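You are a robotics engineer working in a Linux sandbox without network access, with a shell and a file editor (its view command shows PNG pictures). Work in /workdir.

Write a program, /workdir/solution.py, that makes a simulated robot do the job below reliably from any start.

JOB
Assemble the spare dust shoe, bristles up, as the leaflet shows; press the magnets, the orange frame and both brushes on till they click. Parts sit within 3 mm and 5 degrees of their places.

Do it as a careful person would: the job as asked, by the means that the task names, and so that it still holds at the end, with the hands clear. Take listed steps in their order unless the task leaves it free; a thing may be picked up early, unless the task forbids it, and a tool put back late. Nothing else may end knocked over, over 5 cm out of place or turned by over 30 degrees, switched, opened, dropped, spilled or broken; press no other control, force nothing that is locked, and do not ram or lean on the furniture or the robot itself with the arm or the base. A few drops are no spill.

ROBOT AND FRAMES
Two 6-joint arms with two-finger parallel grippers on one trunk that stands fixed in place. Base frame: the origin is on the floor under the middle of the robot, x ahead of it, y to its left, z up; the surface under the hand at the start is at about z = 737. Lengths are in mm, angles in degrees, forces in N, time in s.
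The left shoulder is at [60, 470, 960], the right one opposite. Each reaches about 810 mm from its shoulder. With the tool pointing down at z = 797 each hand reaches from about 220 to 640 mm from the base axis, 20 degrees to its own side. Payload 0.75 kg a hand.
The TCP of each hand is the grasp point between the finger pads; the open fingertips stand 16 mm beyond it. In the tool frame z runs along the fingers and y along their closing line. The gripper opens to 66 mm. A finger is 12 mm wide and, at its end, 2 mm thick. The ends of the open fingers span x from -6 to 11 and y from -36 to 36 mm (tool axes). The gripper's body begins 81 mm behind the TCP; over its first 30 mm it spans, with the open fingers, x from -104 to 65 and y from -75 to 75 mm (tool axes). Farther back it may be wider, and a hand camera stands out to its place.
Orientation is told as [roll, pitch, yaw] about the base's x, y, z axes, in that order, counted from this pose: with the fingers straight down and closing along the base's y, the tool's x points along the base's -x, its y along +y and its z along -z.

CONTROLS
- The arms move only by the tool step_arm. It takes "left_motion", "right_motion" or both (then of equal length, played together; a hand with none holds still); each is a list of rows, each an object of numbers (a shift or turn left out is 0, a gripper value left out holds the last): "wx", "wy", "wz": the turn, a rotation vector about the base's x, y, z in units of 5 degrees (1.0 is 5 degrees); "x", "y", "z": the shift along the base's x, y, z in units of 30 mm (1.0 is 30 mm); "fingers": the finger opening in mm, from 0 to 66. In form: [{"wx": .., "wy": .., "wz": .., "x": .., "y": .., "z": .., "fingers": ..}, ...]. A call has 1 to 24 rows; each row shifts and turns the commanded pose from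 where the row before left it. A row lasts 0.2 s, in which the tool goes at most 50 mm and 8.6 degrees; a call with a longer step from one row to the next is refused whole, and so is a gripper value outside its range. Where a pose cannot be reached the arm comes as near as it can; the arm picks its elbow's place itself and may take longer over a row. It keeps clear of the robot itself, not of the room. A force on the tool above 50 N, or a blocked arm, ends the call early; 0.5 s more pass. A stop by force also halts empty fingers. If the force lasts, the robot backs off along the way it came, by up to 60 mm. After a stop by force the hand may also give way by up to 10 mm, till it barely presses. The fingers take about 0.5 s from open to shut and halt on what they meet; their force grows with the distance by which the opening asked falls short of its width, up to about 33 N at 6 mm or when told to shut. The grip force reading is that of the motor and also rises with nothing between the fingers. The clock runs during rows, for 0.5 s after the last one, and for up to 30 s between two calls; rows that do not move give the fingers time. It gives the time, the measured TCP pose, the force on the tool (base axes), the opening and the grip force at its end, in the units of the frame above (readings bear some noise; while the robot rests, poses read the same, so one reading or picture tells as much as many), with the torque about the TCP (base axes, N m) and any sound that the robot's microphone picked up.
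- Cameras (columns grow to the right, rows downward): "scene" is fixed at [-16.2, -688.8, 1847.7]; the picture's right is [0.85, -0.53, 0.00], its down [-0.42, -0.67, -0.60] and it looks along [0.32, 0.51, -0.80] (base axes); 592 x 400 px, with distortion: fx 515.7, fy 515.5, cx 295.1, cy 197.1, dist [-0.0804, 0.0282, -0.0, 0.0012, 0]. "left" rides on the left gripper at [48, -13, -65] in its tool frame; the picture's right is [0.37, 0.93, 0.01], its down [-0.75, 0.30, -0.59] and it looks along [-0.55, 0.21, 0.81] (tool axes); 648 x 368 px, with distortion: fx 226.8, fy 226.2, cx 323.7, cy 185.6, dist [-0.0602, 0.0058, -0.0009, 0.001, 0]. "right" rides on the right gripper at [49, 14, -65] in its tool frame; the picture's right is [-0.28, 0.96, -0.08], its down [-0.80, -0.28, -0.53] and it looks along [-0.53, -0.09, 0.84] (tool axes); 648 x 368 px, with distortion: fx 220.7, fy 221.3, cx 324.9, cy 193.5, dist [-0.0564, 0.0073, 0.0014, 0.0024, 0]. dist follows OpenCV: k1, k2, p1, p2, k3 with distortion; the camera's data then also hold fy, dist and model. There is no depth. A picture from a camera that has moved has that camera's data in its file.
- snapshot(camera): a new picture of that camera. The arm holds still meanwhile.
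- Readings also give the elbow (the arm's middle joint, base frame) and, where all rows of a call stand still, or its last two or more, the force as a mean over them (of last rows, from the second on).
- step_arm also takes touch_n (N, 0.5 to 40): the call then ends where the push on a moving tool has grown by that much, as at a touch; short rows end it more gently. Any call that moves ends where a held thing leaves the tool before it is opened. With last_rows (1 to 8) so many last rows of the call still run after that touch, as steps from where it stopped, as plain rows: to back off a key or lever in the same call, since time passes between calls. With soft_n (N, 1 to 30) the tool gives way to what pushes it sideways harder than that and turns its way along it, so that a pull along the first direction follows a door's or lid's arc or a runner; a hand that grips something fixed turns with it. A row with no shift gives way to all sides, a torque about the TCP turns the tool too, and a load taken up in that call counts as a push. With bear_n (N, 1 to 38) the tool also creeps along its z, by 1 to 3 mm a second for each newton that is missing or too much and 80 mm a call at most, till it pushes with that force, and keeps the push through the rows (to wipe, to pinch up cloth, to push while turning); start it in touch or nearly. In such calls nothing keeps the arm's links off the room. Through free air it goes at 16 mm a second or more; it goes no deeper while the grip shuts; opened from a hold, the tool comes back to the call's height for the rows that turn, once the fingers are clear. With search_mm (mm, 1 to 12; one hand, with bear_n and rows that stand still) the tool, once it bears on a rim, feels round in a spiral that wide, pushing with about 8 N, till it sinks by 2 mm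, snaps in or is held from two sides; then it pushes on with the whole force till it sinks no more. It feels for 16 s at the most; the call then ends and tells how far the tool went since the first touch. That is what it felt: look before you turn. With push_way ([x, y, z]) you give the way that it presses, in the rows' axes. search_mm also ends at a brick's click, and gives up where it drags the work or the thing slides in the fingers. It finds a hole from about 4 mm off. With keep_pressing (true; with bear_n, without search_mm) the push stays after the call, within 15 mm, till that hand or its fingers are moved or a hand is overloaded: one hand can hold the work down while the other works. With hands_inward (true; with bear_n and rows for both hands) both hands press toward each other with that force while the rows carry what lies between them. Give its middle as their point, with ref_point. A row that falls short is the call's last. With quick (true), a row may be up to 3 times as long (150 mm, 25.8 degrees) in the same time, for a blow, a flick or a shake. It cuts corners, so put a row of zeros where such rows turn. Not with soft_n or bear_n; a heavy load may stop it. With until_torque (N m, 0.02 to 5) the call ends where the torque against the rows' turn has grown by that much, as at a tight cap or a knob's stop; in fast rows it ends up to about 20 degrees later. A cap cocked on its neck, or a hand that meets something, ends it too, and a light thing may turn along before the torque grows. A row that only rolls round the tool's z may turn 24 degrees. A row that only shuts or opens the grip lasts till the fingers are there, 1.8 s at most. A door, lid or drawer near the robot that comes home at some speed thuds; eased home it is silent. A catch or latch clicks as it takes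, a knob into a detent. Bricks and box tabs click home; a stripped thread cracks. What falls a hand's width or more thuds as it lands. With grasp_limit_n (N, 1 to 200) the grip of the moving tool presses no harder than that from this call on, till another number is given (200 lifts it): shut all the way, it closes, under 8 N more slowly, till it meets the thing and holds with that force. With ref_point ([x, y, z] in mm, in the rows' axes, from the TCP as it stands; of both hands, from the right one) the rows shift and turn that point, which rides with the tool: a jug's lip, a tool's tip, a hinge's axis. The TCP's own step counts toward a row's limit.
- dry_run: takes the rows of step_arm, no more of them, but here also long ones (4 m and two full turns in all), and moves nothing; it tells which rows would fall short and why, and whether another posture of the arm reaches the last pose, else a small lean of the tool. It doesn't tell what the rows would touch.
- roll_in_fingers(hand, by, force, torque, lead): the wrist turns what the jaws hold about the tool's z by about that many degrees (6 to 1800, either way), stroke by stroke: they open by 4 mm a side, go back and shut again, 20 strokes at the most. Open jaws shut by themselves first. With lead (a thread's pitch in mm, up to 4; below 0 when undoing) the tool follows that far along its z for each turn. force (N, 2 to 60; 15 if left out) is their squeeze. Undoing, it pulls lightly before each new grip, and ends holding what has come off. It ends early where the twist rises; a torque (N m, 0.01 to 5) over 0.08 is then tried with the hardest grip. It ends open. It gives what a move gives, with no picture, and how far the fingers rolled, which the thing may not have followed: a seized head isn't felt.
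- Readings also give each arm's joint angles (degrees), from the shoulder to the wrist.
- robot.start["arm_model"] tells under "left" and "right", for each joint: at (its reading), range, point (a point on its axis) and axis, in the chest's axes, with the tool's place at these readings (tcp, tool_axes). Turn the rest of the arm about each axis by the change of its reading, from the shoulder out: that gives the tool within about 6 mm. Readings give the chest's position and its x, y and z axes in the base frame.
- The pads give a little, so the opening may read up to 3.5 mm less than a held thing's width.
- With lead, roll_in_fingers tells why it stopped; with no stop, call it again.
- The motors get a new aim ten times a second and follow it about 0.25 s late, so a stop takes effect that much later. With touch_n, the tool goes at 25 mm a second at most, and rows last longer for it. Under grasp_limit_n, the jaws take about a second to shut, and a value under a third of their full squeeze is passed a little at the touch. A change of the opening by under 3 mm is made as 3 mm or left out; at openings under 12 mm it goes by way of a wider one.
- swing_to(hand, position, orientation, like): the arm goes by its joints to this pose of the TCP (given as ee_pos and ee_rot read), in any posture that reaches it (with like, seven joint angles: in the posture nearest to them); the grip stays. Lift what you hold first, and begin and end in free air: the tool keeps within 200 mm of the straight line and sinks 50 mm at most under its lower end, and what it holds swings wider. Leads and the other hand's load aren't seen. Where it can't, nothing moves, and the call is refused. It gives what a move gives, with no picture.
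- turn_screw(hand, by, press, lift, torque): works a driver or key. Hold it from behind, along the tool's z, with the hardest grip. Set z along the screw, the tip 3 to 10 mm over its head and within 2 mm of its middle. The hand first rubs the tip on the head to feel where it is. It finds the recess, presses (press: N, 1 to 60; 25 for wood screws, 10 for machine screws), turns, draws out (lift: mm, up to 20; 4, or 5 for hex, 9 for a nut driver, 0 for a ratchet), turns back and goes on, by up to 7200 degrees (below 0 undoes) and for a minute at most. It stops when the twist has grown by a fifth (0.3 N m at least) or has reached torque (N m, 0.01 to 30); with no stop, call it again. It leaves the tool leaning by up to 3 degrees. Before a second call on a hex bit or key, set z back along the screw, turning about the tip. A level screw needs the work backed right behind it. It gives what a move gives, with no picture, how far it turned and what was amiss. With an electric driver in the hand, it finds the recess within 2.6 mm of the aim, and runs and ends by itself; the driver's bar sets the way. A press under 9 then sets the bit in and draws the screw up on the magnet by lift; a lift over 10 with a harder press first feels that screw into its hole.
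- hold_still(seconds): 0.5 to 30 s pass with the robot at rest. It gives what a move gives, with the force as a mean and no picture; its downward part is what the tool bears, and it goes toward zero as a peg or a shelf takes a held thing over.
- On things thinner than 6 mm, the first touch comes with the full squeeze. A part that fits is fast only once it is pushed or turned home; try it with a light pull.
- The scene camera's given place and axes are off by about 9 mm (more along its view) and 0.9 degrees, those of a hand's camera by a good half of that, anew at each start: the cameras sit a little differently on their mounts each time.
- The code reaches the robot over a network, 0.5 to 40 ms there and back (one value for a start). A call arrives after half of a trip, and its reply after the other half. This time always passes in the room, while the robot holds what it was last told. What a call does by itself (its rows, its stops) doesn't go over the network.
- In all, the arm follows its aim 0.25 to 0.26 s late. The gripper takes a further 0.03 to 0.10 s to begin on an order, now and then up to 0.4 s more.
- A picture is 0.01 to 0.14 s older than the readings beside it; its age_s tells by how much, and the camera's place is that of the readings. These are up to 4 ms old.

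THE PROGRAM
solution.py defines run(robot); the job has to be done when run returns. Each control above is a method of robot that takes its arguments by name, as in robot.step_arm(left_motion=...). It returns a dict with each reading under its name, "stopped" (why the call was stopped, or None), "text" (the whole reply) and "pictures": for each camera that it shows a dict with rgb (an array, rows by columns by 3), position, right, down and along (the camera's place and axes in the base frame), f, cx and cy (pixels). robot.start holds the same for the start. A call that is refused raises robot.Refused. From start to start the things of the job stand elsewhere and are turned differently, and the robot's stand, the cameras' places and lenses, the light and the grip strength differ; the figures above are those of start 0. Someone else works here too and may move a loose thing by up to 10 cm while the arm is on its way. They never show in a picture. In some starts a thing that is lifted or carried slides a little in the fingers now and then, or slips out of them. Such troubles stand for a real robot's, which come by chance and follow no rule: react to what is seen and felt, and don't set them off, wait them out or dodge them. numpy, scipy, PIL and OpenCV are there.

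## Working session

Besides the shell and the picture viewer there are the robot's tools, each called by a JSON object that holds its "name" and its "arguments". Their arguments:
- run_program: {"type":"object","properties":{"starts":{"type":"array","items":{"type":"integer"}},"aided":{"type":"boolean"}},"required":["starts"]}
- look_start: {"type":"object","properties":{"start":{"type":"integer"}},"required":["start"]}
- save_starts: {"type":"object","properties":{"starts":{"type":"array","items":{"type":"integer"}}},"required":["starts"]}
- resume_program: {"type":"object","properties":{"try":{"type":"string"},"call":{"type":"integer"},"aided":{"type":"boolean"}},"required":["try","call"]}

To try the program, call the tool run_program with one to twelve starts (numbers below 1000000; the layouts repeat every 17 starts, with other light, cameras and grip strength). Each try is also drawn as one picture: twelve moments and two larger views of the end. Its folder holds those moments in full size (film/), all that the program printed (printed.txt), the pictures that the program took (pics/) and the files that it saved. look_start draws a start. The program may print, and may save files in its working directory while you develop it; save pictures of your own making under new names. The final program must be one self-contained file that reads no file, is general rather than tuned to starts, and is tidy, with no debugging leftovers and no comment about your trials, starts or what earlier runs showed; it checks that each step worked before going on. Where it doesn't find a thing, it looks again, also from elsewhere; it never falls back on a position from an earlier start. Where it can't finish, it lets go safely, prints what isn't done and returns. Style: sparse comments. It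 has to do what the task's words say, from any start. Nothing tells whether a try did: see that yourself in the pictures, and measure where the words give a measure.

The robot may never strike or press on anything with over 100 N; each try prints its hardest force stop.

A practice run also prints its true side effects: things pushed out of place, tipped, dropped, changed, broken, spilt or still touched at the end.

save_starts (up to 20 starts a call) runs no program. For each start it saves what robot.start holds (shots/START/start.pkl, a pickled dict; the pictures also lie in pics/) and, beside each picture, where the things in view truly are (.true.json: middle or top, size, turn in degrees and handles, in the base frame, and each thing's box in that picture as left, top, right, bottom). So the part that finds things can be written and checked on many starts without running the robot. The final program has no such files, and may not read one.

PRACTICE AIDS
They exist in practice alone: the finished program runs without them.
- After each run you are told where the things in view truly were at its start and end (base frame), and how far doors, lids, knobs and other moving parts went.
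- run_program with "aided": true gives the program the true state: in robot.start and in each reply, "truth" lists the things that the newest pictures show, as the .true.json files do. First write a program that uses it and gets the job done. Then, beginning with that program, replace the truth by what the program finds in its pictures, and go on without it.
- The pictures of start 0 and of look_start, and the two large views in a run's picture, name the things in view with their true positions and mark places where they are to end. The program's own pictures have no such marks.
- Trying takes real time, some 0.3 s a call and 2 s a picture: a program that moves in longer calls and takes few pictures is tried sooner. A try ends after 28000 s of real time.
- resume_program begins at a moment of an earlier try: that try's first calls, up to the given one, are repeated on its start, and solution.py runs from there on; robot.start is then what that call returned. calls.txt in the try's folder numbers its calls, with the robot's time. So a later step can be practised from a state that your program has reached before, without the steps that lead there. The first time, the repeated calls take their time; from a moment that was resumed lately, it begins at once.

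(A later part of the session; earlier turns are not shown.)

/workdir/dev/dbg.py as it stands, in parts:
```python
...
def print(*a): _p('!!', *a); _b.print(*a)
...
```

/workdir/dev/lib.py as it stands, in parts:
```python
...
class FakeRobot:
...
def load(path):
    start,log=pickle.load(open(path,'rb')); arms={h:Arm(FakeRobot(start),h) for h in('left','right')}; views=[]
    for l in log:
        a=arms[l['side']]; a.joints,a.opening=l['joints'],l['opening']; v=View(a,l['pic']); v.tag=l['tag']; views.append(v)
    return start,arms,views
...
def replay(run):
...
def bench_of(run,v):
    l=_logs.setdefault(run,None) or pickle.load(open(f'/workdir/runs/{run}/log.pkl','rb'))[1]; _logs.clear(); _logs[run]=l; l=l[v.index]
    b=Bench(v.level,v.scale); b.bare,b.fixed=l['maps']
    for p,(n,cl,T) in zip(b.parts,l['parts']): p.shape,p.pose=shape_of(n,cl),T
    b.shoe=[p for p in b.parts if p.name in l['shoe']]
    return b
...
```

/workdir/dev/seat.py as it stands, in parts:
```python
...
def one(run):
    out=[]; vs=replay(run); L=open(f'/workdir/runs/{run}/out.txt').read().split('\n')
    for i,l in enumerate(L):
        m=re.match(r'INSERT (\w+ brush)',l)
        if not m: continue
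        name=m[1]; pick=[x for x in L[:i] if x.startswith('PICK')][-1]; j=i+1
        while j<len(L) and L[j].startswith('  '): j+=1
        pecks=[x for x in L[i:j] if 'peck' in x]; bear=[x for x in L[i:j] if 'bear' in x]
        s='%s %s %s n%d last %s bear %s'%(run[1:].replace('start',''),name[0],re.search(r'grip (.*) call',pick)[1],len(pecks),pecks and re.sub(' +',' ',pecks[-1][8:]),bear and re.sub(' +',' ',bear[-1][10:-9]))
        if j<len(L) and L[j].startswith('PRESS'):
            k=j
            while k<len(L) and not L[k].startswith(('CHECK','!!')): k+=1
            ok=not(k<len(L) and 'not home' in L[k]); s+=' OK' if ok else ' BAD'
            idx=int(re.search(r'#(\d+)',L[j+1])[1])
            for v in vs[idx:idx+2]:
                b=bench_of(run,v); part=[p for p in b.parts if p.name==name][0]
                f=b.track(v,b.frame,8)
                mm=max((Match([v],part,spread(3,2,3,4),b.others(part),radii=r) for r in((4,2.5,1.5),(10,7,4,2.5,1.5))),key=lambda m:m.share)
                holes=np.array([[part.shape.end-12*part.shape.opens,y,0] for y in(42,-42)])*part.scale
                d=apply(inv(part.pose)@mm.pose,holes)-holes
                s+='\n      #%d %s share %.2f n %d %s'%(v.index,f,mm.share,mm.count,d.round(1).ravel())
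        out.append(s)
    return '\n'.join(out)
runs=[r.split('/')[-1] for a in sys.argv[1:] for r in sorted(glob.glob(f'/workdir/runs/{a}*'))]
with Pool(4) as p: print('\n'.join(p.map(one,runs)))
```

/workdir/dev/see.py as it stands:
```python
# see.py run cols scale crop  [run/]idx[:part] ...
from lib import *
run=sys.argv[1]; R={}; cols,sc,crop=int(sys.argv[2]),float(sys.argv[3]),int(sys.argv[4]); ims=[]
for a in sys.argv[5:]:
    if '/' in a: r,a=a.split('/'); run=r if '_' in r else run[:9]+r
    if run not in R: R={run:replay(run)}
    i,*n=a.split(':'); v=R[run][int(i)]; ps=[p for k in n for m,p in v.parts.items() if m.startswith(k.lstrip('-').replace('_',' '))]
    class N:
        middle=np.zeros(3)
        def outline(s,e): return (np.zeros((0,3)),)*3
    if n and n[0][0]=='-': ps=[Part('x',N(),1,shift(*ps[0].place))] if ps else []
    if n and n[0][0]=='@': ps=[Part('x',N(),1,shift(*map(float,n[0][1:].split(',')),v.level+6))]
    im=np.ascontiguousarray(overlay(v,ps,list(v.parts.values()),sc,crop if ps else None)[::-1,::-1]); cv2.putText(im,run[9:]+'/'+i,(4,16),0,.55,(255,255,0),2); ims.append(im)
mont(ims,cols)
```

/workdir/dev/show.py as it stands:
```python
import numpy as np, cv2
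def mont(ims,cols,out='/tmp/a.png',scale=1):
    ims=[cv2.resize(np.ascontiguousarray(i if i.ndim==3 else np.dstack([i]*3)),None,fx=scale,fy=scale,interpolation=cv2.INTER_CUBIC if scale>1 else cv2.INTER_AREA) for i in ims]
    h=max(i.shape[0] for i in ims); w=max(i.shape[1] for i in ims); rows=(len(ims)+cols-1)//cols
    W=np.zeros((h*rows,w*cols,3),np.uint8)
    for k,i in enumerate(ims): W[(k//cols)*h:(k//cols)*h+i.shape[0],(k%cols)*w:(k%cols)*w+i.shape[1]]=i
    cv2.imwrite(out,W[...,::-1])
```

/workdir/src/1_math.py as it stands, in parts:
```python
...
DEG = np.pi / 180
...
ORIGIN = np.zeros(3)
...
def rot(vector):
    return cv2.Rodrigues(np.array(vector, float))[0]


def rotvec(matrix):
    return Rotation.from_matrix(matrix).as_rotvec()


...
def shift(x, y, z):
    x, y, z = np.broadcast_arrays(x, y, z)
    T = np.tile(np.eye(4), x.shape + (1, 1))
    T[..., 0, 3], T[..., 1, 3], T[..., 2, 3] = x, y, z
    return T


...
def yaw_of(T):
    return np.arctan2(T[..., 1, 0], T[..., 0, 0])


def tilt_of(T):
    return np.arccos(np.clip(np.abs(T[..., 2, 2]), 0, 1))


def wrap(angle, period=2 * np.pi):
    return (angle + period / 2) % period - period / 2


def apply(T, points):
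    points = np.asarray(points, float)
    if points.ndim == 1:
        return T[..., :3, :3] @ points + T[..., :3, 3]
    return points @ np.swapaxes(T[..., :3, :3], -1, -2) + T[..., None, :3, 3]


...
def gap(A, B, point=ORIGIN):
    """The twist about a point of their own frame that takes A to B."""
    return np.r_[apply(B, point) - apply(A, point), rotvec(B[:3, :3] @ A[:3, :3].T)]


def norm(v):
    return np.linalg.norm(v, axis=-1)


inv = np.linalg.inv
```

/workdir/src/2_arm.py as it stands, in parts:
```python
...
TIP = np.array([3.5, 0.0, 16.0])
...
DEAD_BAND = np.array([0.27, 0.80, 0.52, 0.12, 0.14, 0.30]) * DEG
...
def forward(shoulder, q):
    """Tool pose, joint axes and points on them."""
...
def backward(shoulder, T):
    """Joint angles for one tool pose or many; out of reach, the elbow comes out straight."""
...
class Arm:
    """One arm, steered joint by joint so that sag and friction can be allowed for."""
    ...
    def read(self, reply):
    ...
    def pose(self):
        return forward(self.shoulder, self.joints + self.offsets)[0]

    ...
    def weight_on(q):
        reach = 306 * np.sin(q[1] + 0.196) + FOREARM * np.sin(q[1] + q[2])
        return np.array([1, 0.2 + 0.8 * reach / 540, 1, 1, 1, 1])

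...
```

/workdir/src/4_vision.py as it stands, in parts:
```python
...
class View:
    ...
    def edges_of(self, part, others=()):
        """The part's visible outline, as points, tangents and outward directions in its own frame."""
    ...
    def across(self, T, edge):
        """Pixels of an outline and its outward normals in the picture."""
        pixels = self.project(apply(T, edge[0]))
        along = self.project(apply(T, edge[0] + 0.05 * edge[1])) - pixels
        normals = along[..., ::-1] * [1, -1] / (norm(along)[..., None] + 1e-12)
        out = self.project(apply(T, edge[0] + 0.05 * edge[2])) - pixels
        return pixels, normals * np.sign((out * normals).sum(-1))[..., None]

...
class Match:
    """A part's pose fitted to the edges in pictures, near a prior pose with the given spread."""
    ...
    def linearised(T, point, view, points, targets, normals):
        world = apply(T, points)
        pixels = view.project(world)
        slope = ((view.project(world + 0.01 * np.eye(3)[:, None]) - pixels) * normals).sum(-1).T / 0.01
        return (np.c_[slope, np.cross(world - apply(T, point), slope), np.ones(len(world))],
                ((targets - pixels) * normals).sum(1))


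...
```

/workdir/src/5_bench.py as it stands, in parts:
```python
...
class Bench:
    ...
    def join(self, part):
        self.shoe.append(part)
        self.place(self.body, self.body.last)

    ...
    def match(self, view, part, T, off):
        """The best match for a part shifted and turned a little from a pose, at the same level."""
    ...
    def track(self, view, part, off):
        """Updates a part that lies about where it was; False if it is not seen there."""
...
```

```bash
cd /workdir/dev && python3 - <<'E'
import pickle,numpy as np
np.set_printoptions(precision=1,suppress=True,linewidth=200)
M=pickle.load(open('/workdir/runs/026_start16/moves.pkl','rb'))
for m in M:
    if 643<=m['call']<=650: print(m['call'],len(m['aims']),'aim',np.degrees(m['aim']),'q',np.degrees(m['q']),'F',m['force'],m['T'][:3,3])
E
cd ..; grep -n "" runs/026_start16/calls.txt | sed -n 645,650p | cut -c1-250
for s in 0:wide 11:narrow 2:narrow; do echo == $s; awk "/INSERT ${s#*:}/,/bear|!!/" runs/026_start${s%:*}/out.txt | head -32 | cut -c1-70; done
```

```text
643 6 aim [-35.5  43.6  73.5  -3.2  65.5 136. ] q [-35.7  44.2  76.2  -2.5  62.  135.9] F [-1.3  1.8  4.8] [468.2 171.7 784.1]
644 8 aim [-35.6  44.4  73.7  -3.2  64.6 136.1] q [-36.   44.8  76.2  -2.   61.1 135.7] F [-2.7  1.8  8.8] [468.6 170.4 778.7]
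645 2 aim [-35.6  44.   75.4  -3.2  61.9 136.1] q [-36.   44.3  77.3  -2.2  57.9 135.8] F [ 6.7 -5.8 10.4] [472.9 166.7 777.9]
646 1 aim [-35.6  43.4  75.4  -3.2  58.9 136.1] q [-36.   44.   77.8  -2.3  55.3 136. ] F [ 1.6 -1.1  8. ] [478.5 162.7 778.1]
647 2 aim [-35.6  43.9  77.6  -2.4  56.7 135.4] q [-36.2  43.3  79.4  -1.7  53.2 135.6] F [-1.   0.5 19.7] [478.4 163.  777.6]
648 2 aim [-35.8  41.5  78.   -1.9  54.5 135. ] q [-36.3  42.8  80.5  -1.3  51.4 135.4] F [ 4.6 -4.2  5.2] [479.5 162.8 777.8]
649 0 aim [-35.8  41.5  78.   -1.9  54.5 135. ] q [-36.4  42.6  80.6  -1.4  50.7 135.4] F [ 5.8 -5.5  4.2] [480.6 160.7 778.5]
650 7 aim [-35.8  33.   75.9  -0.9  62.1 133.8] q [-36.4  34.9  80.   -0.1  57.9 133.8] F [-0.9  0.2 -4.8] [480.7 164.2 848.6]
645:645 1097.7 s step_arm
646:646 1098.6 s step_arm
647:647 1100.0 s step_arm
648:648 1101.3 s step_arm
649:649 1102.6 s step_arm
650:650 1104.7 s step_arm
== 0:wide
INSERT wide brush call 446
   held #85 [ 0.4   0.22 -0.17 -0.59  0.42  0.95]
   track #85 frame  [-0.46 -0.63 -0.42] share 0.70 n 68 
   held #86 [-1.81  0.05  3.33  0.43 -8.01 -1.39]
   track #86 frame  [-0.19  0.02  0.11] share 0.75 n 55 
   settle x4 [-0.01  0.73  7.1   0.05  0.07  0.01]
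   peck [ 1.41  0.21  5.32  0.05 -0.15 -0.07] F 20
   peck [-0.77 -1.25  5.66 -0.13  0.15 -0.21] F 15
   peck [-2.32  0.13  5.87 -0.48  0.11  0.11] F 15
   peck [-0.52  0.07  5.67 -0.32 -0.02  0.26] F 13
   held #87 [-0.6   0.57  1.39 -0.76 -9.4   0.07]
   track #87 frame  [ 0.08 -0.09  0.16] share 0.70 n 71 
   settle x4 [-0.6   0.95  4.04  0.23  0.04 -0.06]
   peck [ 2.51  2.9   5.22  0.56 -0.52 -0.08] F 19
   peck [ 1.17  0.25  5.65  0.45 -0.39  0.05] F 13
   peck [ 0.26  0.33  6.01  0.55 -0.29 -0.11] F 14
   peck [-2.62 -0.95  6.91  0.08  0.21 -0.05] F 16
   held #88 [-0.04  0.23  0.22 -0.07 -0.93  0.17]
   track #88 frame  [-0.38 -0.63 -0.34] share 0.84 n 81 
   settle x4 [ 0.35  0.81  0.28 -0.11  0.04  0.04]
   peck [ 0.7  -0.44 -5.36  0.02 -0.11 -0.14] F 3
   bear 8 [ 0.94 -0.35 -9.04  0.15 -0.09 -0.24] F 10 open 6.3
== 11:narrow
INSERT narrow brush call 469
   held #87 [-0.02  0.05 -0.17  0.14  0.46 -0.12]
   track #87 frame  [ 1.3   0.56 -0.71] share 0.81 n 38 
   held #88 [-0.    0.06 -0.16  0.08  0.4   0.03]
   track #88 frame  [-0.12 -0.03  0.02] share 0.76 n 45 
   settle x1 [-0.66  0.06 -0.76 -0.02  0.31  0.29]
   peck [ 0.98 -1.32 -2.19 -0.1  -0.14 -0.51] F 8
   peck [ 0.63 -0.32 -2.4  -0.1  -0.27  0.05] F 7
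   peck [ 0.05  0.45 -2.63 -0.12 -0.42 -0.02] F 5
   peck [-0.67  0.72 -3.   -0.01 -0.5  -0.21] F 7
   held #89 [ 0.01  0.21 -0.16  0.09  0.41  0.13]
   track #89 frame  [ 0.27  0.91 -0.43] share 0.77 n 46 
   settle x3 [ 0.19 -0.01 -0.15 -0.04  0.18 -0.05]
   peck [ 0.76 -1.23 -2.83 -0.08 -0.05  0.12] F 7
   peck [-0.14 -1.54 -2.84 -0.15 -0.25  0.02] F 5
   peck [-0.22  1.38 -3.06 -0.12 -0.04  0.04] F 6
   peck [-0.56  0.4  -3.23  0.08 -0.08 -0.04] F 5
   held #90 [ 0.01  0.04 -0.16  0.06  0.39  0.14]
   track #90 frame  [ 0.94  1.22 -1.12] share 0.89 n 54 
   settle x1 [ 0.06 -0.68 -0.2   0.03  0.03 -0.14]
   peck [-0.02 -0.25 -2.83  0.07 -0.15  0.07] F 6
   peck [-0.72 -0.4  -3.13 -0.03 -0.27  0.31] F 5
   peck [-1.81  1.87 -2.62  0.18 -0.09 -0.11] F 4
   peck [ 1.42  0.64 -2.59  0.19  0.03 -0.17] F 4
   held #91 [-0.01  0.05 -0.16  0.06  0.41 -0.05]
   track #91 frame  [ 0.55  1.87 -1.08] share 0.80 n 48 
   settle x3 [ 0.15 -0.06 -0.57 -0.2  -0.02 -0.23]
   peck [ 1.55  1.6  -3.45 -0.07 -0.24  0.5 ] F 7
   peck [-1.87  1.06 -3.94  0.04 -0.17  0.03] F 7
   bear 8 [-1.59  1.04 -8.97  0.19 -0.23  0.03] F 10 open 9.0
== 2:narrow
INSERT narrow brush call 604
   held #102 [ 0.    0.03 -0.06 -0.04  0.06  0.12]
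   track #102 frame  [-0.04 -1.63  0.38] share 0.97 n 61 
   held #103 [ 0.01  0.03  0.08 -0.03 -0.24  0.03]
   track #103 frame  [ 0.09 -0.2  -1.11] share 0.88 n 14 
   settle x4 [ 0.81  0.15  0.75  0.01 -0.18  0.08]
   peck [ 0.44 -0.72 -1.92 -0.08 -0.27 -0.12] F 14
   peck [-0.71 -0.71 -1.65 -0.23 -0.25 -0.25] F 11
   peck [-0.26  1.05 -2.86 -0.34 -0.36  0.06] F 10
   peck [ 0.93  0.3  -3.17  0.01 -0.24  0.02] F 11
   held #104 [ 0.12 -0.15  0.14  0.01 -0.31  1.07]
   track #104 frame  [-0.89 -0.38 -0.76] share 0.82 n 14 
   settle x4 [-0.73 -0.8  -0.79  0.03 -0.04 -0.02]
   peck [-2.03  0.83 -3.27 -0.03 -0.06  0.09] F 7
   peck [ 2.39 -1.16 -2.98 -0.09  0.18  0.18] F 8
   peck [-0.59 -1.38 -2.14  0.02  0.1  -0.52] F 13
   peck [-0.62  1.   -2.95 -0.2   0.18 -0.15] F 10
   held #105 [ 0.   -0.24  0.06 -0.12 -0.23 -0.03]
   track #105 frame  [-1.82 -1.24 -1.74] share 0.96 n 22 
   settle x2 [-0.06 -0.77  0.35  0.14  0.14  0.03]
   peck [ 1.24 -0.99 -3.65  0.08 -0.08  0.07] F 11
   peck [-1.14  2.04 -3.73  0.08 -0.32 -0.01] F 8
   peck [-0.48  0.51 -3.69  0.05  0.08 -0.22] F 11
   peck [ 2.64 -2.03 -3.46 -0.1  -0.27 -0.  ] F 9
   held #106 [-0.16  0.56 -0.16  0.17  0.48 -1.55]
   track #106 frame  [ 0.45 -1.68 -2.07] share 0.89 n 16 
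   settle x4 [-1.67 -1.01 -0.9   0.08  0.13 -0.07]
   peck [ 0.86 -0.68 -2.88 -0.21  0.17 -0.22] F 9
   peck [ 0.92  0.45 -2.63  0.01  0.18  0.22] F 8
   peck [ 2.2  -2.31 -3.2  -0.17 -0.24 -0.04] F 9
   peck [ 0.22 -1.86 -3.46  0.05 -0.09  0.02] F 8
   held #107 [-0.03  0.12 -0.18 -0.03  0.35 -0.06]
```

```bash
cd /workdir; cd dev; cat > yawerr.py <<'E'
import sys,re; from lib import *
for run,name,idx in [('026_start11','narrow brush',range(87,93)),('026_start2','narrow brush',range(102,108)),('026_start2','wide brush',range(67,69)),('026_start16','wide brush',[127,128,156,157])]:
    log=pickle.load(open(f'/workdir/runs/{run}/log.pkl','rb'))[1]
    for i in idx:
        t={x['name']:x for x in log[i]['truth']}; b=t.get('brush frame'); n=t.get(name)
        if not(b and n): print(run,i,list(t)); continue
        a=np.radians(b['yaw']); R=np.array([[np.cos(a),np.sin(a)],[-np.sin(a),np.cos(a)]])
        print(run,i,b['centre'],b['yaw'],'rel',R@(np.array(n['centre'])-b['centre'])[:2],n['yaw']-b['yaw'],'tilt',n['tilt'],np.array(n['foot_top_z'])-b['foot_top_z'][0])
E
python3 yawerr.py; rm -f /tmp/a.png; python3 see.py 026_start11 2 1.2 0 88:narrow:frame 91:narrow:frame 2/103:narrow:frame 106:narrow:frame
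```

```text
026_start11 87 [478.0, 252.0, 756.0] -127.0 rel [56.4  -0.07] -2.0 tilt 1 [49. 94.]
026_start11 88 [478.0, 252.0, 756.0] -127.0 rel [55.6  -0.67] -3.0 tilt 0 [29. 74.]
026_start11 89 [478.0, 253.0, 756.0] -128.0 rel [57.18  1.53] -2.0 tilt 3 [29. 79.]
026_start11 90 [479.0, 254.0, 756.0] -129.0 rel [58.07  4.56] -2.0 tilt 3 [31. 80.]
026_start11 91 [480.0, 256.0, 756.0] -130.0 rel [57.09  3.52] -2.0 tilt 4 [32. 82.]
026_start11 92 [481.0, 258.0, 756.0] -131.0 rel [48.92  0.12] 0.0 tilt 0 [11. 55.]
026_start2 102 [426.0, 265.0, 760.0] 82.0 rel [62.93 -2.26] -1.0 tilt 7 [38. 97.]
026_start2 103 [426.0, 265.0, 760.0] 82.0 rel [55.3   1.71] 0.0 tilt 7 [21. 81.]
026_start2 104 [425.0, 265.0, 760.0] 79.0 rel [53.33 -1.86] -1.0 tilt 2 [27. 76.]
026_start2 105 [424.0, 263.0, 760.0] 79.0 rel [55.3  -1.48] -1.0 tilt 2 [27. 77.]
026_start2 106 [424.0, 261.0, 760.0] 77.0 rel [57.79  3.08] 0.0 tilt 3 [27. 78.]
026_start2 107 [424.0, 258.0, 760.0] 75.0 rel [55.97  3.61] -2.0 tilt 3 [26. 77.]
026_start2 67 [425.0, 267.0, 760.0] 82.0 rel [-45.54   0.67] 0.0 tilt 2 [49. 99.]
026_start2 68 [425.0, 267.0, 760.0] 82.0 rel [-41.44   0.24] -1.0 tilt 3 [27. 77.]
026_start16 127 [443.0, 248.0, 760.0] 114.0 rel [-43.05   1.65] -1.0 tilt 2 [40. 86.]
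026_start16 128 [443.0, 248.0, 760.0] 114.0 rel [-41.53  -2.31] 0.0 tilt 3 [22. 71.]
026_start16 156 [446.0, 256.0, 760.0] 116.0 rel [-36.28   5.46] -21.0 tilt 19 [ 42. 115.]
026_start16 157 [446.0, 256.0, 760.0] 116.0 rel [-36.76   9.03] -21.0 tilt 19 [ 29. 102.]
```

View /tmp/a.png

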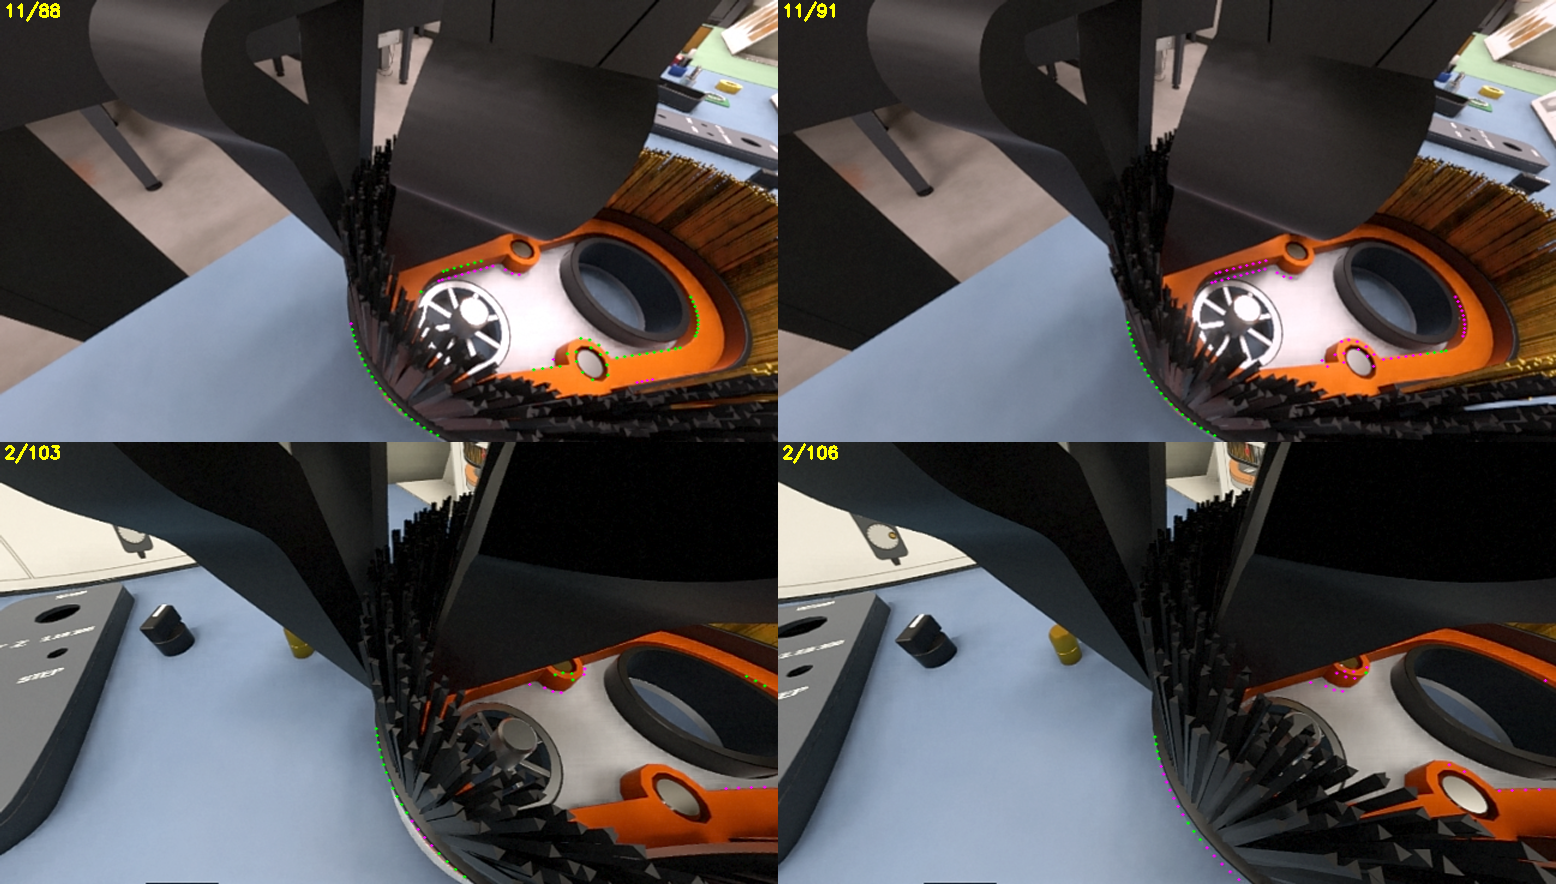

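```bash
cd /workdir/dev; cat > yawerr.py <<'E'
import sys,re; from lib import *
from multiprocessing import Pool
def one(run):
    out=[]; vs=replay(run); L=open(f'/workdir/runs/{run}/out.txt').read().split('\n'); log=pickle.load(open(f'/workdir/runs/{run}/log.pkl','rb'))[1]
    def tr(i,n): return next((x for x in log[i]['truth'] if x['name']==n),dict(yaw=np.nan,tilt=np.nan))
    for i,l in enumerate(L):
        m=re.match(r'INSERT (\w+ brush)',l)
        if not m: continue
        name=m[1]; pick=[x for x in L[:i] if x.startswith('PICK')][-1]; j=i+1
        while j<len(L) and L[j].startswith('  '): j+=1
        n=sum('peck' in x for x in L[i:j])
        if not n: continue
        k=int(re.search(r'#(\d+)',L[i+1])[1]); v=vs[k+1]; b=bench_of(run,v); b.track(v,b.frame,3)
        held=v.load[0]; e=v.edges_of(held); far=(np.abs(e[0][:,0]-46*b.scale)<30).sum()
        axes=np.kron(np.eye(2),v.tool[:3,:3]); D=axes@np.diag(np.square([1,.5,1,1*DEG,4*DEG,3*DEG]))@axes.T
        J=Match.linearised(held.pose,apply(inv(v.arm.load.pose),TIP),v,e[0],*v.across(held.pose,e))[0][:,:6]; C=inv(inv(D)+J.T@J/8)
        out.append('%s %-14s %-5s %s n%-2d closing true %+.0f mine %+.1f | rel yaw true %+.0f mine %+.1f  tilt true %.0f mine %.1f | edge %d far %d sd %s'%(name[0],re.sub(r'[ .]+',' ',re.search(r'grip (.*) call',pick)[1]).replace('lean',''),run[1:].replace('start',''),v.arm.side[0],n,
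          tr(k-1,name)['yaw']-tr(k-2,name)['yaw'],wrap(yaw_of(vs[k-1].tool@vs[k].arm.load.pose)-yaw_of(vs[k-1].load[0].pose))/DEG,
          (tr(k+1,name)['yaw']-tr(k+1,'brush frame')['yaw']+180)%360-180,wrap(yaw_of(held.pose)-yaw_of(b.frame.pose))/DEG,tr(k+1,name)['tilt'],tilt_of(held.pose)/DEG,len(e[0]),far,(np.sqrt(C.diagonal())[3:]/DEG).round(1)))
    return out
runs=[r.split('/')[-1] for a in sys.argv[1:] for r in sorted(glob.glob(f'/workdir/runs/{a}*'))]
with Pool(2) as p: print('\n'.join(sorted(sum(p.map(one,runs),[]))))
E
python3 yawerr.py 025 026
```

```text
n [104 -32 1 ]  0 26_3  l n1  closing true -1 mine -1.4 | rel yaw true -1 mine -0.2  tilt true 0 mine 0.4 | edge 54 far 38 sd [2.8 0.7 0.7]
n [105 -32 1 ]  0 25_8  l n1  closing true -1 mine -0.5 | rel yaw true +0 mine +0.4  tilt true 1 mine 0.3 | edge 65 far 38 sd [1.7 0.5 0.6]
n [115 9 1 ]  0  26_5  l n2  closing true +1 mine +1.3 | rel yaw true +0 mine +0.4  tilt true 1 mine 0.5 | edge 44 far 19 sd [1.9 0.7 0.7]
n [117 -9 1 ]  0 25_15 l n1  closing true +1 mine +2.1 | rel yaw true +0 mine +0.3  tilt true 2 mine 0.4 | edge 67 far 32 sd [0.8 1.6 0.5]
n [117 0 1 ]  0  26_10 l n1  closing true +2 mine +1.9 | rel yaw true +0 mine -0.5  tilt true 1 mine 0.2 | edge 50 far 17 sd [1.6 3.4 0.5]
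n [118 -19 1 ]  0 26_11 l n14 closing true +1 mine +1.7 | rel yaw true -3 mine -0.2  tilt true 0 mine 0.4 | edge 26 far 4 sd [3.5 1.6 0.6]
n [119 -19 1 ]  0 25_13 l n1  closing true +1 mine +0.5 | rel yaw true +1 mine +0.1  tilt true 1 mine 0.1 | edge 46 far 17 sd [2.7 1.6 0.5]
n [119 -19 1 ]  0 26_0  r n2  closing true +0 mine +0.3 | rel yaw true +0 mine +0.1  tilt true 3 mine 0.1 | edge 47 far 27 sd [0.8 2.2 0.6]
n [120 -19 1 ]  0 26_2  l n20 closing true +0 mine -0.2 | rel yaw true +0 mine +1.4  tilt true 7 mine 0.2 | edge 20 far 0 sd [2.5 2.9 1.6]
n [120 19 1 ]  0 26_2  l n1  closing true +1 mine -0.2 | rel yaw true +1 mine +0.1  tilt true 0 mine 0.4 | edge 38 far 19 sd [1.  2.1 0.6]
n [121 0 1 ]  0  25_9  l n1  closing true -1 mine -0.9 | rel yaw true +1 mine +0.5  tilt true 1 mine 0.3 | edge 54 far 15 sd [2.7 1.  0.5]
n [122 0 1 ]  0  26_1  l n1  closing true +0 mine +0.3 | rel yaw true +0 mine +0.3  tilt true 0 mine 0.0 | edge 39 far 15 sd [2.5 3.2 0.5]
n [123 -10 1 ]  0 25_14 l n1  closing true +2 mine +1.6 | rel yaw true -1 mine -0.3  tilt true 2 mine 0.3 | edge 53 far 15 sd [1.  3.3 0.5]
n [124 0 1 ]  0  25_7  l n1  closing true +0 mine -1.2 | rel yaw true +0 mine +0.1  tilt true 1 mine 0.5 | edge 54 far 15 sd [2.3 1.8 0.5]
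w [-22 -38 1 ]  0 26_10 l n1  closing true -1 mine -0.4 | rel yaw true +1 mine -0.0  tilt true 0 mine 0.3 | edge 56 far 34 sd [0.9 1.1 0.6]
w [-22 -38 1 ]  0 26_5  l n1  closing true +0 mine +0.0 | rel yaw true +0 mine +0.3  tilt true 0 mine 0.2 | edge 70 far 20 sd [1.3 0.7 0.6]
w [-23 40 1 ]  0 25_14 l n1  closing true -1 mine -0.6 | rel yaw true +0 mine -0.1  tilt true 1 mine 0.3 | edge 67 far 38 sd [1.1 1.  0.6]
w [-24 40 3 ]  12 26_2  l n3  closing true +4 mine +2.8 | rel yaw true -1 mine +0.4  tilt true 3 mine 0.1 | edge 44 far 11 sd [0.8 0.7 0.9]
w [-31 31 1 ]  0 25_15 l n2  closing true +0 mine -2.0 | rel yaw true +2 mine +0.2  tilt true 7 mine 0.1 | edge 48 far 27 sd [0.9 0.7 0.5]
w [-38 21 3 ]  24 26_16 l n1  closing true +3 mine +0.0 | rel yaw true -21 mine +0.3  tilt true 19 mine 1.5 | edge 75 far 21 sd [0.7 1.9 0.6]
w [-39 -23 1 ]  0 25_9  l n1  closing true +1 mine +0.9 | rel yaw true +0 mine -0.2  tilt true 1 mine 0.4 | edge 57 far 20 sd [1.7 1.1 0.5]
w [-40 -23 1 ]  0 25_7  l n1  closing true +0 mine -0.2 | rel yaw true +0 mine +0.2  tilt true 0 mine 0.2 | edge 58 far 19 sd [0.8 1.9 0.5]
w [-40 -23 1 ]  0 26_0  r n9  closing true +1 mine +1.0 | rel yaw true +2 mine -0.4  tilt true 2 mine 0.2 | edge 45 far 19 sd [2.4 1.4 0.6]
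w [-42 11 1 ]  0 26_16 l n1  closing true -2 mine -1.3 | rel yaw true +0 mine -0.3  tilt true 3 mine 2.1 | edge 42 far 9 sd [1.  2.7 0.7]
w [-44 12 1 ]  0 26_1  l n1  closing true +0 mine -0.1 | rel yaw true +1 mine +0.1  tilt true 0 mine 0.3 | edge 37 far 20 sd [1.2 2.7 0.5]
w [-44 12 1 ]  0 26_11 l n1  closing true -1 mine -0.8 | rel yaw true -2 mine -0.1  tilt true 0 mine 0.1 | edge 58 far 19 sd [1.6 1.7 0.5]
w [-45 -12 1 ]  0 25_8  l n2  closing true +0 mine +0.6 | rel yaw true +0 mine -0.0  tilt true 2 mine 0.1 | edge 37 far 7 sd [0.7 2.8 0.6]
w [-45 -12 1 ]  0 26_2  l n9  closing true +0 mine -0.3 | rel yaw true +0 mine -0.6  tilt true 1 mine 0.3 | edge 47 far 18 sd [1.  2.1 0.5]
w [-45 12 1 ]  0 25_13 l n1  closing true -1 mine -1.3 | rel yaw true -1 mine -0.3  tilt true 5 mine 0.1 | edge 34 far 8 sd [2.6 1.1 0.7]
w [-46 0 1 ]  0  26_3  l n1  closing true +2 mine +1.3 | rel yaw true +1 mine +0.1  tilt true 1 mine 0.1 | edge 37 far 11 sd [1.8 3.3 0.7]
```

```bash
cd /workdir; awk '/CHECKPOINT recover 723/,/peck/' runs/026_start16/out.txt | cut -c1-150 | head -30; cd dev; cat where.py | head -5; python3 where.py 026_start16 wide 134 158; rm -f /tmp/a.png; python3 see.py 026_start16 2 1.1 0 143:wide 144:wide 153:wide 155:wide
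```

```text
CHECKPOINT recover 723 
CONFIRM #141 narrow brush [350. 163.] True Brush [347.  161.7 740.3] dz 0.0 tilt 0.0
CONFIRM #142 wide brush [466. 215.] True Brush [479.  190.2 743.1] dz 3.0 tilt 18.9
PICK wide brush left at [479. 190.] grip [18. 42.  1.] lean 0 call 749
   track #143 wide brush  LOST share 0.33 n 29 
   track #144 wide brush  LOST share 0.37 n 11 
   settle x4 [ 0.55  0.14 -2.16  0.02 -0.14 -0.18]
   width 9.2 closed 8.6 lifted 21.6
!! Trying again: the fingers missed the wide brush.
CHECKPOINT recover 766 
CONFIRM #151 frame [451. 248.] True Frame [450.8 256.  755.1] dz 14.8 tilt 0.0
CONFIRM #152 wide brush [478. 190.] True Brush [485.7 194.5 740.3] dz 0.0 tilt 0.0
PICK wide brush left at [486. 194.] grip [-38.  21.   3.] lean 24 call 793
   track #153 wide brush  [ -4.93   1.34 -11.32] share 0.58 n 42 
   track #154 wide brush  [ 0.03 -0.49  0.83] share 0.58 n 46 
   settle x2 [-0.84  0.93 -0.08  0.12  0.07 -0.2 ]
   held #155 UNSEEN
   width 9.2 closed 9.0 lifted 9.0
INSERT wide brush call 806
   held #156 UNSEEN
   track #156 frame  [-0.68  1.06 -0.04] share 0.93 n 51 
   held #157 [-2.49 -0.23  7.59 -1.65 -3.55 -0.5 ]
   track #157 frame  [ 0.06 -0.09  0.03] share 0.91 n 48 
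   settle x2 [-0.25  0.    0.75  0.12 -0.02  0.05]
   peck [ 1.14  0.06 -4.43  0.08 -0.02  0.02] F 5
# where.py run name from to
import pickle,sys
st,log=pickle.load(open(f'/workdir/runs/{sys.argv[1]}/log.pkl','rb')); seen=set()
for i in range(int(sys.argv[3]),min(len(log),int(sys.argv[4]))):
    for x in log[i]['truth'] or []:
134 wide brush [472.0, 194.0, 782.0] yaw 105.0 tilt 0
135 wide brush [478.0, 175.0, 776.0] yaw 107.0 tilt 28
145 wide brush [476.0, 186.0, 771.0] yaw 138.0 tilt 18
155 wide brush [475.0, 184.0, 771.0] yaw 141.0 tilt 18
156 wide brush [457.0, 221.0, 831.0] yaw 95.0 tilt 19
157 wide brush [454.0, 219.0, 818.0] yaw 95.0 tilt 19
```

View /tmp/a.png

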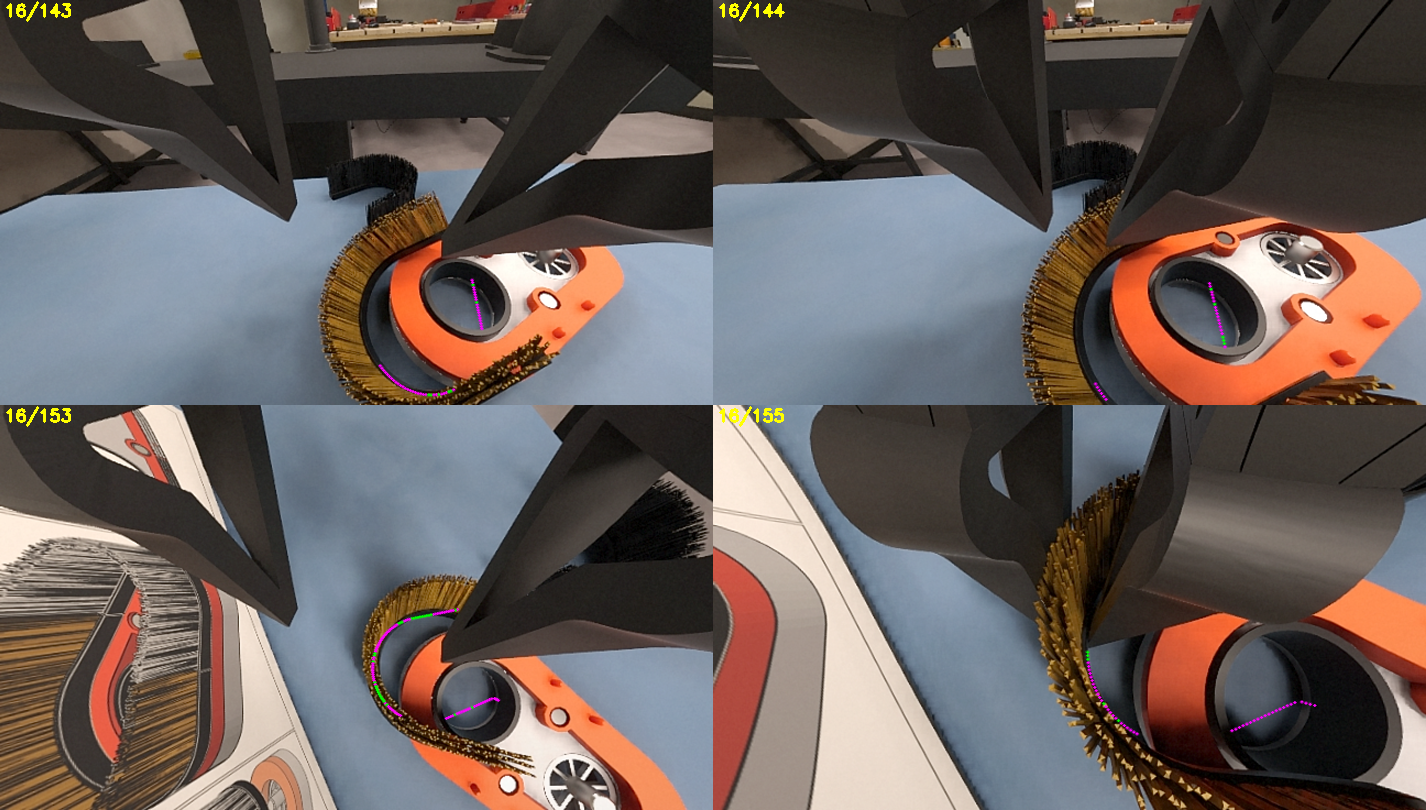

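```bash
cd /workdir/dev; grep -h -B30 "left the tool" ../runs/0[12]*/out.txt | grep -E "^PICK|left the tool" | grep -B1 "left the tool" | grep PICK | awk '{print $2}' | sort | uniq -c; python3 - <<'E'
from lib import *
import re
np.set_printoptions(precision=1)
for run in sorted(glob.glob('/workdir/runs/02[256]*')):
    rows=re.findall(r'stopped in row (\d+)',open(run+'/out.txt').read())
    if not rows: continue
    M=pickle.load(open(run+'/moves.pkl','rb')); print(run[-11:],rows)
    for i,m in enumerate(M):
        if len(m['aims']) and np.abs(m['aims'][-1]-m['aim']).max()>1e-9:
            S=[x for x in M[i+1:] if x['side']==m['side'] and len(x['aims'])][:3]
            A=np.vstack([[x for x in M[:i] if x['side']==m['side']][-1]['aim'],m['aims']])
            t=np.linspace(0,len(A)-1,2000); P=np.array([np.interp(t,np.arange(len(A)),a) for a in A.T]).T; k=norm(P-m['aim']).argmin()
            print(' call',m['call'],'n',len(A)-1,'nearest %.2f'%t[k],'resid',(m['aim']-P[k])/DEG,'lead',m['lead'][:,0]/DEG, 'band',m['lead'][:,1]/DEG)
            for x in S: print('      next',(x['aim']-x['q']-x['heading']*DEAD_BAND*Arm.weight_on(x['q']))/DEG/Arm.weight_on(x['q']),'q6 %.0f'%(x['q'][5]/DEG))
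E
grep -h "left the tool" ../runs/026_start16/out.txt | head -1
```

```text
      1 body
      1 first
      5 frame
025_start14 ['3']
 call 389 n 2 nearest 1.49 resid [-0.2 -0.2 -0.5 -0.2 -0.2 -0.1] lead [ 0.1 -2.2 -0.7 -0.   1.   0. ] band [0.3 0.8 0.5 0.1 0.1 0.3]
      next [-0.1 -2.4 -1.   0.2  1.4 -0.4] q6 37
      next [ 0.2 -1.3 -2.3  0.3  1.6 -0.2] q6 -37
      next [ 0.1 -1.8 -1.3  0.2  1.2 -0.6] q6 -23
/025_start8 ['4']
 call 389 n 3 nearest 2.78 resid [ 0.4  0.4  0.5 -0.3  0.4  0.5] lead [ 0.5 -2.5  1.  -0.3 -0.6  0.5] band [0.3 0.8 0.5 0.  0.2 0.2]
      next [ 0.8 -2.9  0.9 -0.1 -0.2  0.5] q6 34
      next [ 0.7 -2.7 -0.6  0.1  0.7  0.2] q6 -37
      next [ 0.6 -2.5 -0.4  0.   0.5  0.3] q6 -24
026_start16 ['13', '4', '24']
 call 112 n 18 nearest 5.97 resid [-0.4  0.7 -0.2  1.  -0.1 -0.5] lead [-0.2 -1.9  0.4  1.1 -0.4 -1.3] band [ 0.3  0.9  0.5 -0.   0.1  0.2]
      next [-0.4 -2.2  0.4  1.  -0.4 -1. ] q6 80
      next [ 0.3 -0.4 -1.9 -0.2  1.9 -0.2] q6 -38
      next [ 0.  -0.7 -1.8  0.1  1.9 -0.5] q6 -23
 call 458 n 3 nearest 3.00 resid [ 0.4  1.4 -1.2  0.2  1.2  0.2] lead [ 0.5 -2.7  0.6 -0.8  0.1  0.1] band [0.2 0.8 0.4 0.1 0.1 0.3]
      next [ 0.8 -2.9 -0.2 -0.8  0.8 -0.1] q6 -138
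      next [ 0.4 -0.9 -2.9  0.   3.  -0.2] q6 -37
      next [ 0.4 -1.3 -2.9 -0.2  3.1 -0.1] q6 -24
 call 499 n 24 nearest 24.00 resid [ 0.3 -1.3  0.2 -1.6 -1.2  0.4] lead [ 0.6 -2.7 -0.9 -1.   0.9  0.1] band [ 0.2  1.   0.6 -0.1 -0.   0.2]
      next [ 0.3 -2.6 -1.3 -1.   0.9  0.1] q6 29
      next [-0.  -2.6 -2.6  0.7  1.9 -1.1] q6 -36
      next [-0.3 -2.3 -2.2  0.3  1.4 -1.1] q6 -23
   TEXT t=227 stopped in row 13 (left hand): the held thing left the tool; the commanded pose is now the measured one
```

```bash
cd /workdir/dev; cat > delta.py <<'E'
from lib import *
np.set_printoptions(precision=1)
for run in sys.argv[1:]:
    M=pickle.load(open(f'/workdir/runs/{run}/moves.pkl','rb')); start=pickle.load(open(f'/workdir/runs/{run}/log.pkl','rb'))[0]
    for side in('left','right'):
        a=Arm(FakeRobot(start),side); segs=[[],[]]
        print(run,side,'start rot',start[side+'_ee_rot'])
        for m in M:
            if m['side']!=side or not len(m['aims']): continue
            if np.abs(m['aims'][-1]-m['aim']).max()>1e-9: segs.append([]); print('    stop: belief - measured',gap(forward(a.shoulder,m['q'])[0],forward(a.shoulder,m['aim'])[0])[:3],rotvec(forward(a.shoulder,m['q'])[0][:3,:3].T@forward(a.shoulder,m['aim'])[0][:3,:3])/DEG); continue
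            if m['T'][2,3]>800: segs[-1].append(m)
        for S in segs:
            if len(S)<12: continue
            A=np.array([forward(a.shoulder,m['aim'])[0] for m in S]); q=np.array([m['q'] for m in S]); h=np.array([m['heading'] for m in S]); w=np.array([Arm.weight_on(x) for x in q])
            def f(x): return ((backward(a.shoulder,shift(*-x[:3])@A@pose(rot(-x[3:6]*DEG),ORIGIN))-q)/DEG-(x[6:12]+h*x[12:])*w).ravel()
            r=least_squares(lambda x:np.r_[f(x),x[11]*3],np.zeros(18),loss='soft_l1',f_scale=.2); x=r.x
            print('  n',len(S),'delta',x[:3],x[3:6],'sag',x[6:12],'band',x[12:],'rms',f(x).reshape(-1,6).std(0).round(2).tolist())
E
python3 delta.py 026_start16 025_start8 026_start0 026_start3
```

```text
026_start16 left start rot [1.2, 0.8, -0.3]
    stop: belief - measured [ 3.3 -1.7 17.2] [-1.9  0.9 -1.3]
    stop: belief - measured [ 5.  -3.1 26.7] [ 0.9  2.1 -0.5]
    stop: belief - measured [ 7.5 -2.4 24.3] [-0.3 -2.6 -1.2]
  n 17 delta [-2.1  0.6  0.6] [-0.   0.1 -0.2] sag [ 0.2 -1.1 -0.6 -0.1 -0.2  0. ] band [0.2 0.7 0.4 0.1 0.1 0.2] rms [0.15, 0.24, 0.25, 0.21, 0.18, 0.21]
  n 32 delta [0.9 2.7 5.5] [-0.5  0.8 -0.8] sag [-0.1 -1.4 -0.2  0.1 -0.2 -0. ] band [0.1 0.9 0.3 0.1 0.1 0.2] rms [0.24, 0.32, 0.4, 0.13, 0.26, 0.27]
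  n 217 delta [ 3.9  1.7 13.1] [ 0.2 -1.3 -1. ] sag [-0.1 -1.2 -0.5 -0.   0.1  0. ] band [0.2 0.8 0.4 0.1 0.1 0.2] rms [0.15, 0.97, 0.46, 0.21, 0.27, 0.28]
026_start16 right start rot [-0.8, 1.0, 0.0]
  n 99 delta [-3.6 -4.  -1. ] [-0.4 -0.1  0.9] sag [ 0.2 -1.5 -1.2 -0.2  1.2 -0. ] band [0.3 0.7 0.3 0.1 0.1 0.3] rms [0.28, 0.52, 0.79, 0.24, 0.4, 0.48]
025_start8 left start rot [0.8, 1.0, -0.1]
    stop: belief - measured [ 4.6 -0.2 17.2] [-1.  -1.8 -0.2]
  n 47 delta [0.8 1.9 6.1] [-0.1 -0.2 -0.2] sag [ 0.  -1.2  0.1 -0.  -0.6 -0. ] band [0.3 0.8 0.3 0.  0.  0.2] rms [0.27, 0.26, 0.4, 0.16, 0.31, 0.31]
  n 38 delta [0.8 5.6 5.3] [ 0.  -0.4 -0.2] sag [-0.  -1.2 -0.7  0.   0.2  0. ] band [0.3 0.7 0.4 0.1 0.1 0.3] rms [0.14, 0.22, 0.19, 0.16, 0.21, 0.21]
025_start8 right start rot [-0.9, 1.1, 0.2]
  n 37 delta [ 0.2 -1.8  1.9] [-0.1 -0.1  0.7] sag [ 0.2 -1.5 -0.7 -0.1  0.4 -0. ] band [0.2 0.8 0.5 0.1 0.1 0.3] rms [0.16, 0.27, 0.36, 0.19, 0.32, 0.31]
026_start0 left start rot [1.2, 0.9, -0.3]
  n 22 delta [-0.3  0.1  1.4] [-0.  -0.1 -0.4] sag [ 0.  -0.9 -0.6  0.1 -0.   0. ] band [0.3 0.4 0.4 0.1 0.1 0.4] rms [0.15, 0.29, 0.23, 0.16, 0.19, 0.29]
026_start0 right start rot [-1.1, 0.8, 0.2]
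  n 102 delta [-0.7  0.2  3.5] [-0.1 -0.1  0. ] sag [-0.  -1.3 -0.6  0.   0.1  0. ] band [0.2 0.8 0.5 0.1 0.1 0.2] rms [0.14, 0.62, 0.35, 0.17, 0.24, 0.18]
026_start3 left start rot [0.8, 0.8, -0.2]
  n 74 delta [-2.   0.4  3.6] [-0.1  0.1 -0.1] sag [ 0.  -1.4 -0.4  0.   0.2  0. ] band [0.2 0.7 0.4 0.1 0.1 0.3] rms [0.21, 0.28, 0.33, 0.14, 0.31, 0.28]
026_start3 right start rot [-1.0, 0.9, 0.2]
  n 37 delta [-0.5 -1.7  1.8] [0.1 0.1 0.3] sag [ 0.1 -1.3 -0.8 -0.   0.2  0. ] band [0.2 0.7 0.4 0.1 0.2 0.2] rms [0.27, 0.29, 0.44, 0.2, 0.34, 0.32]
```

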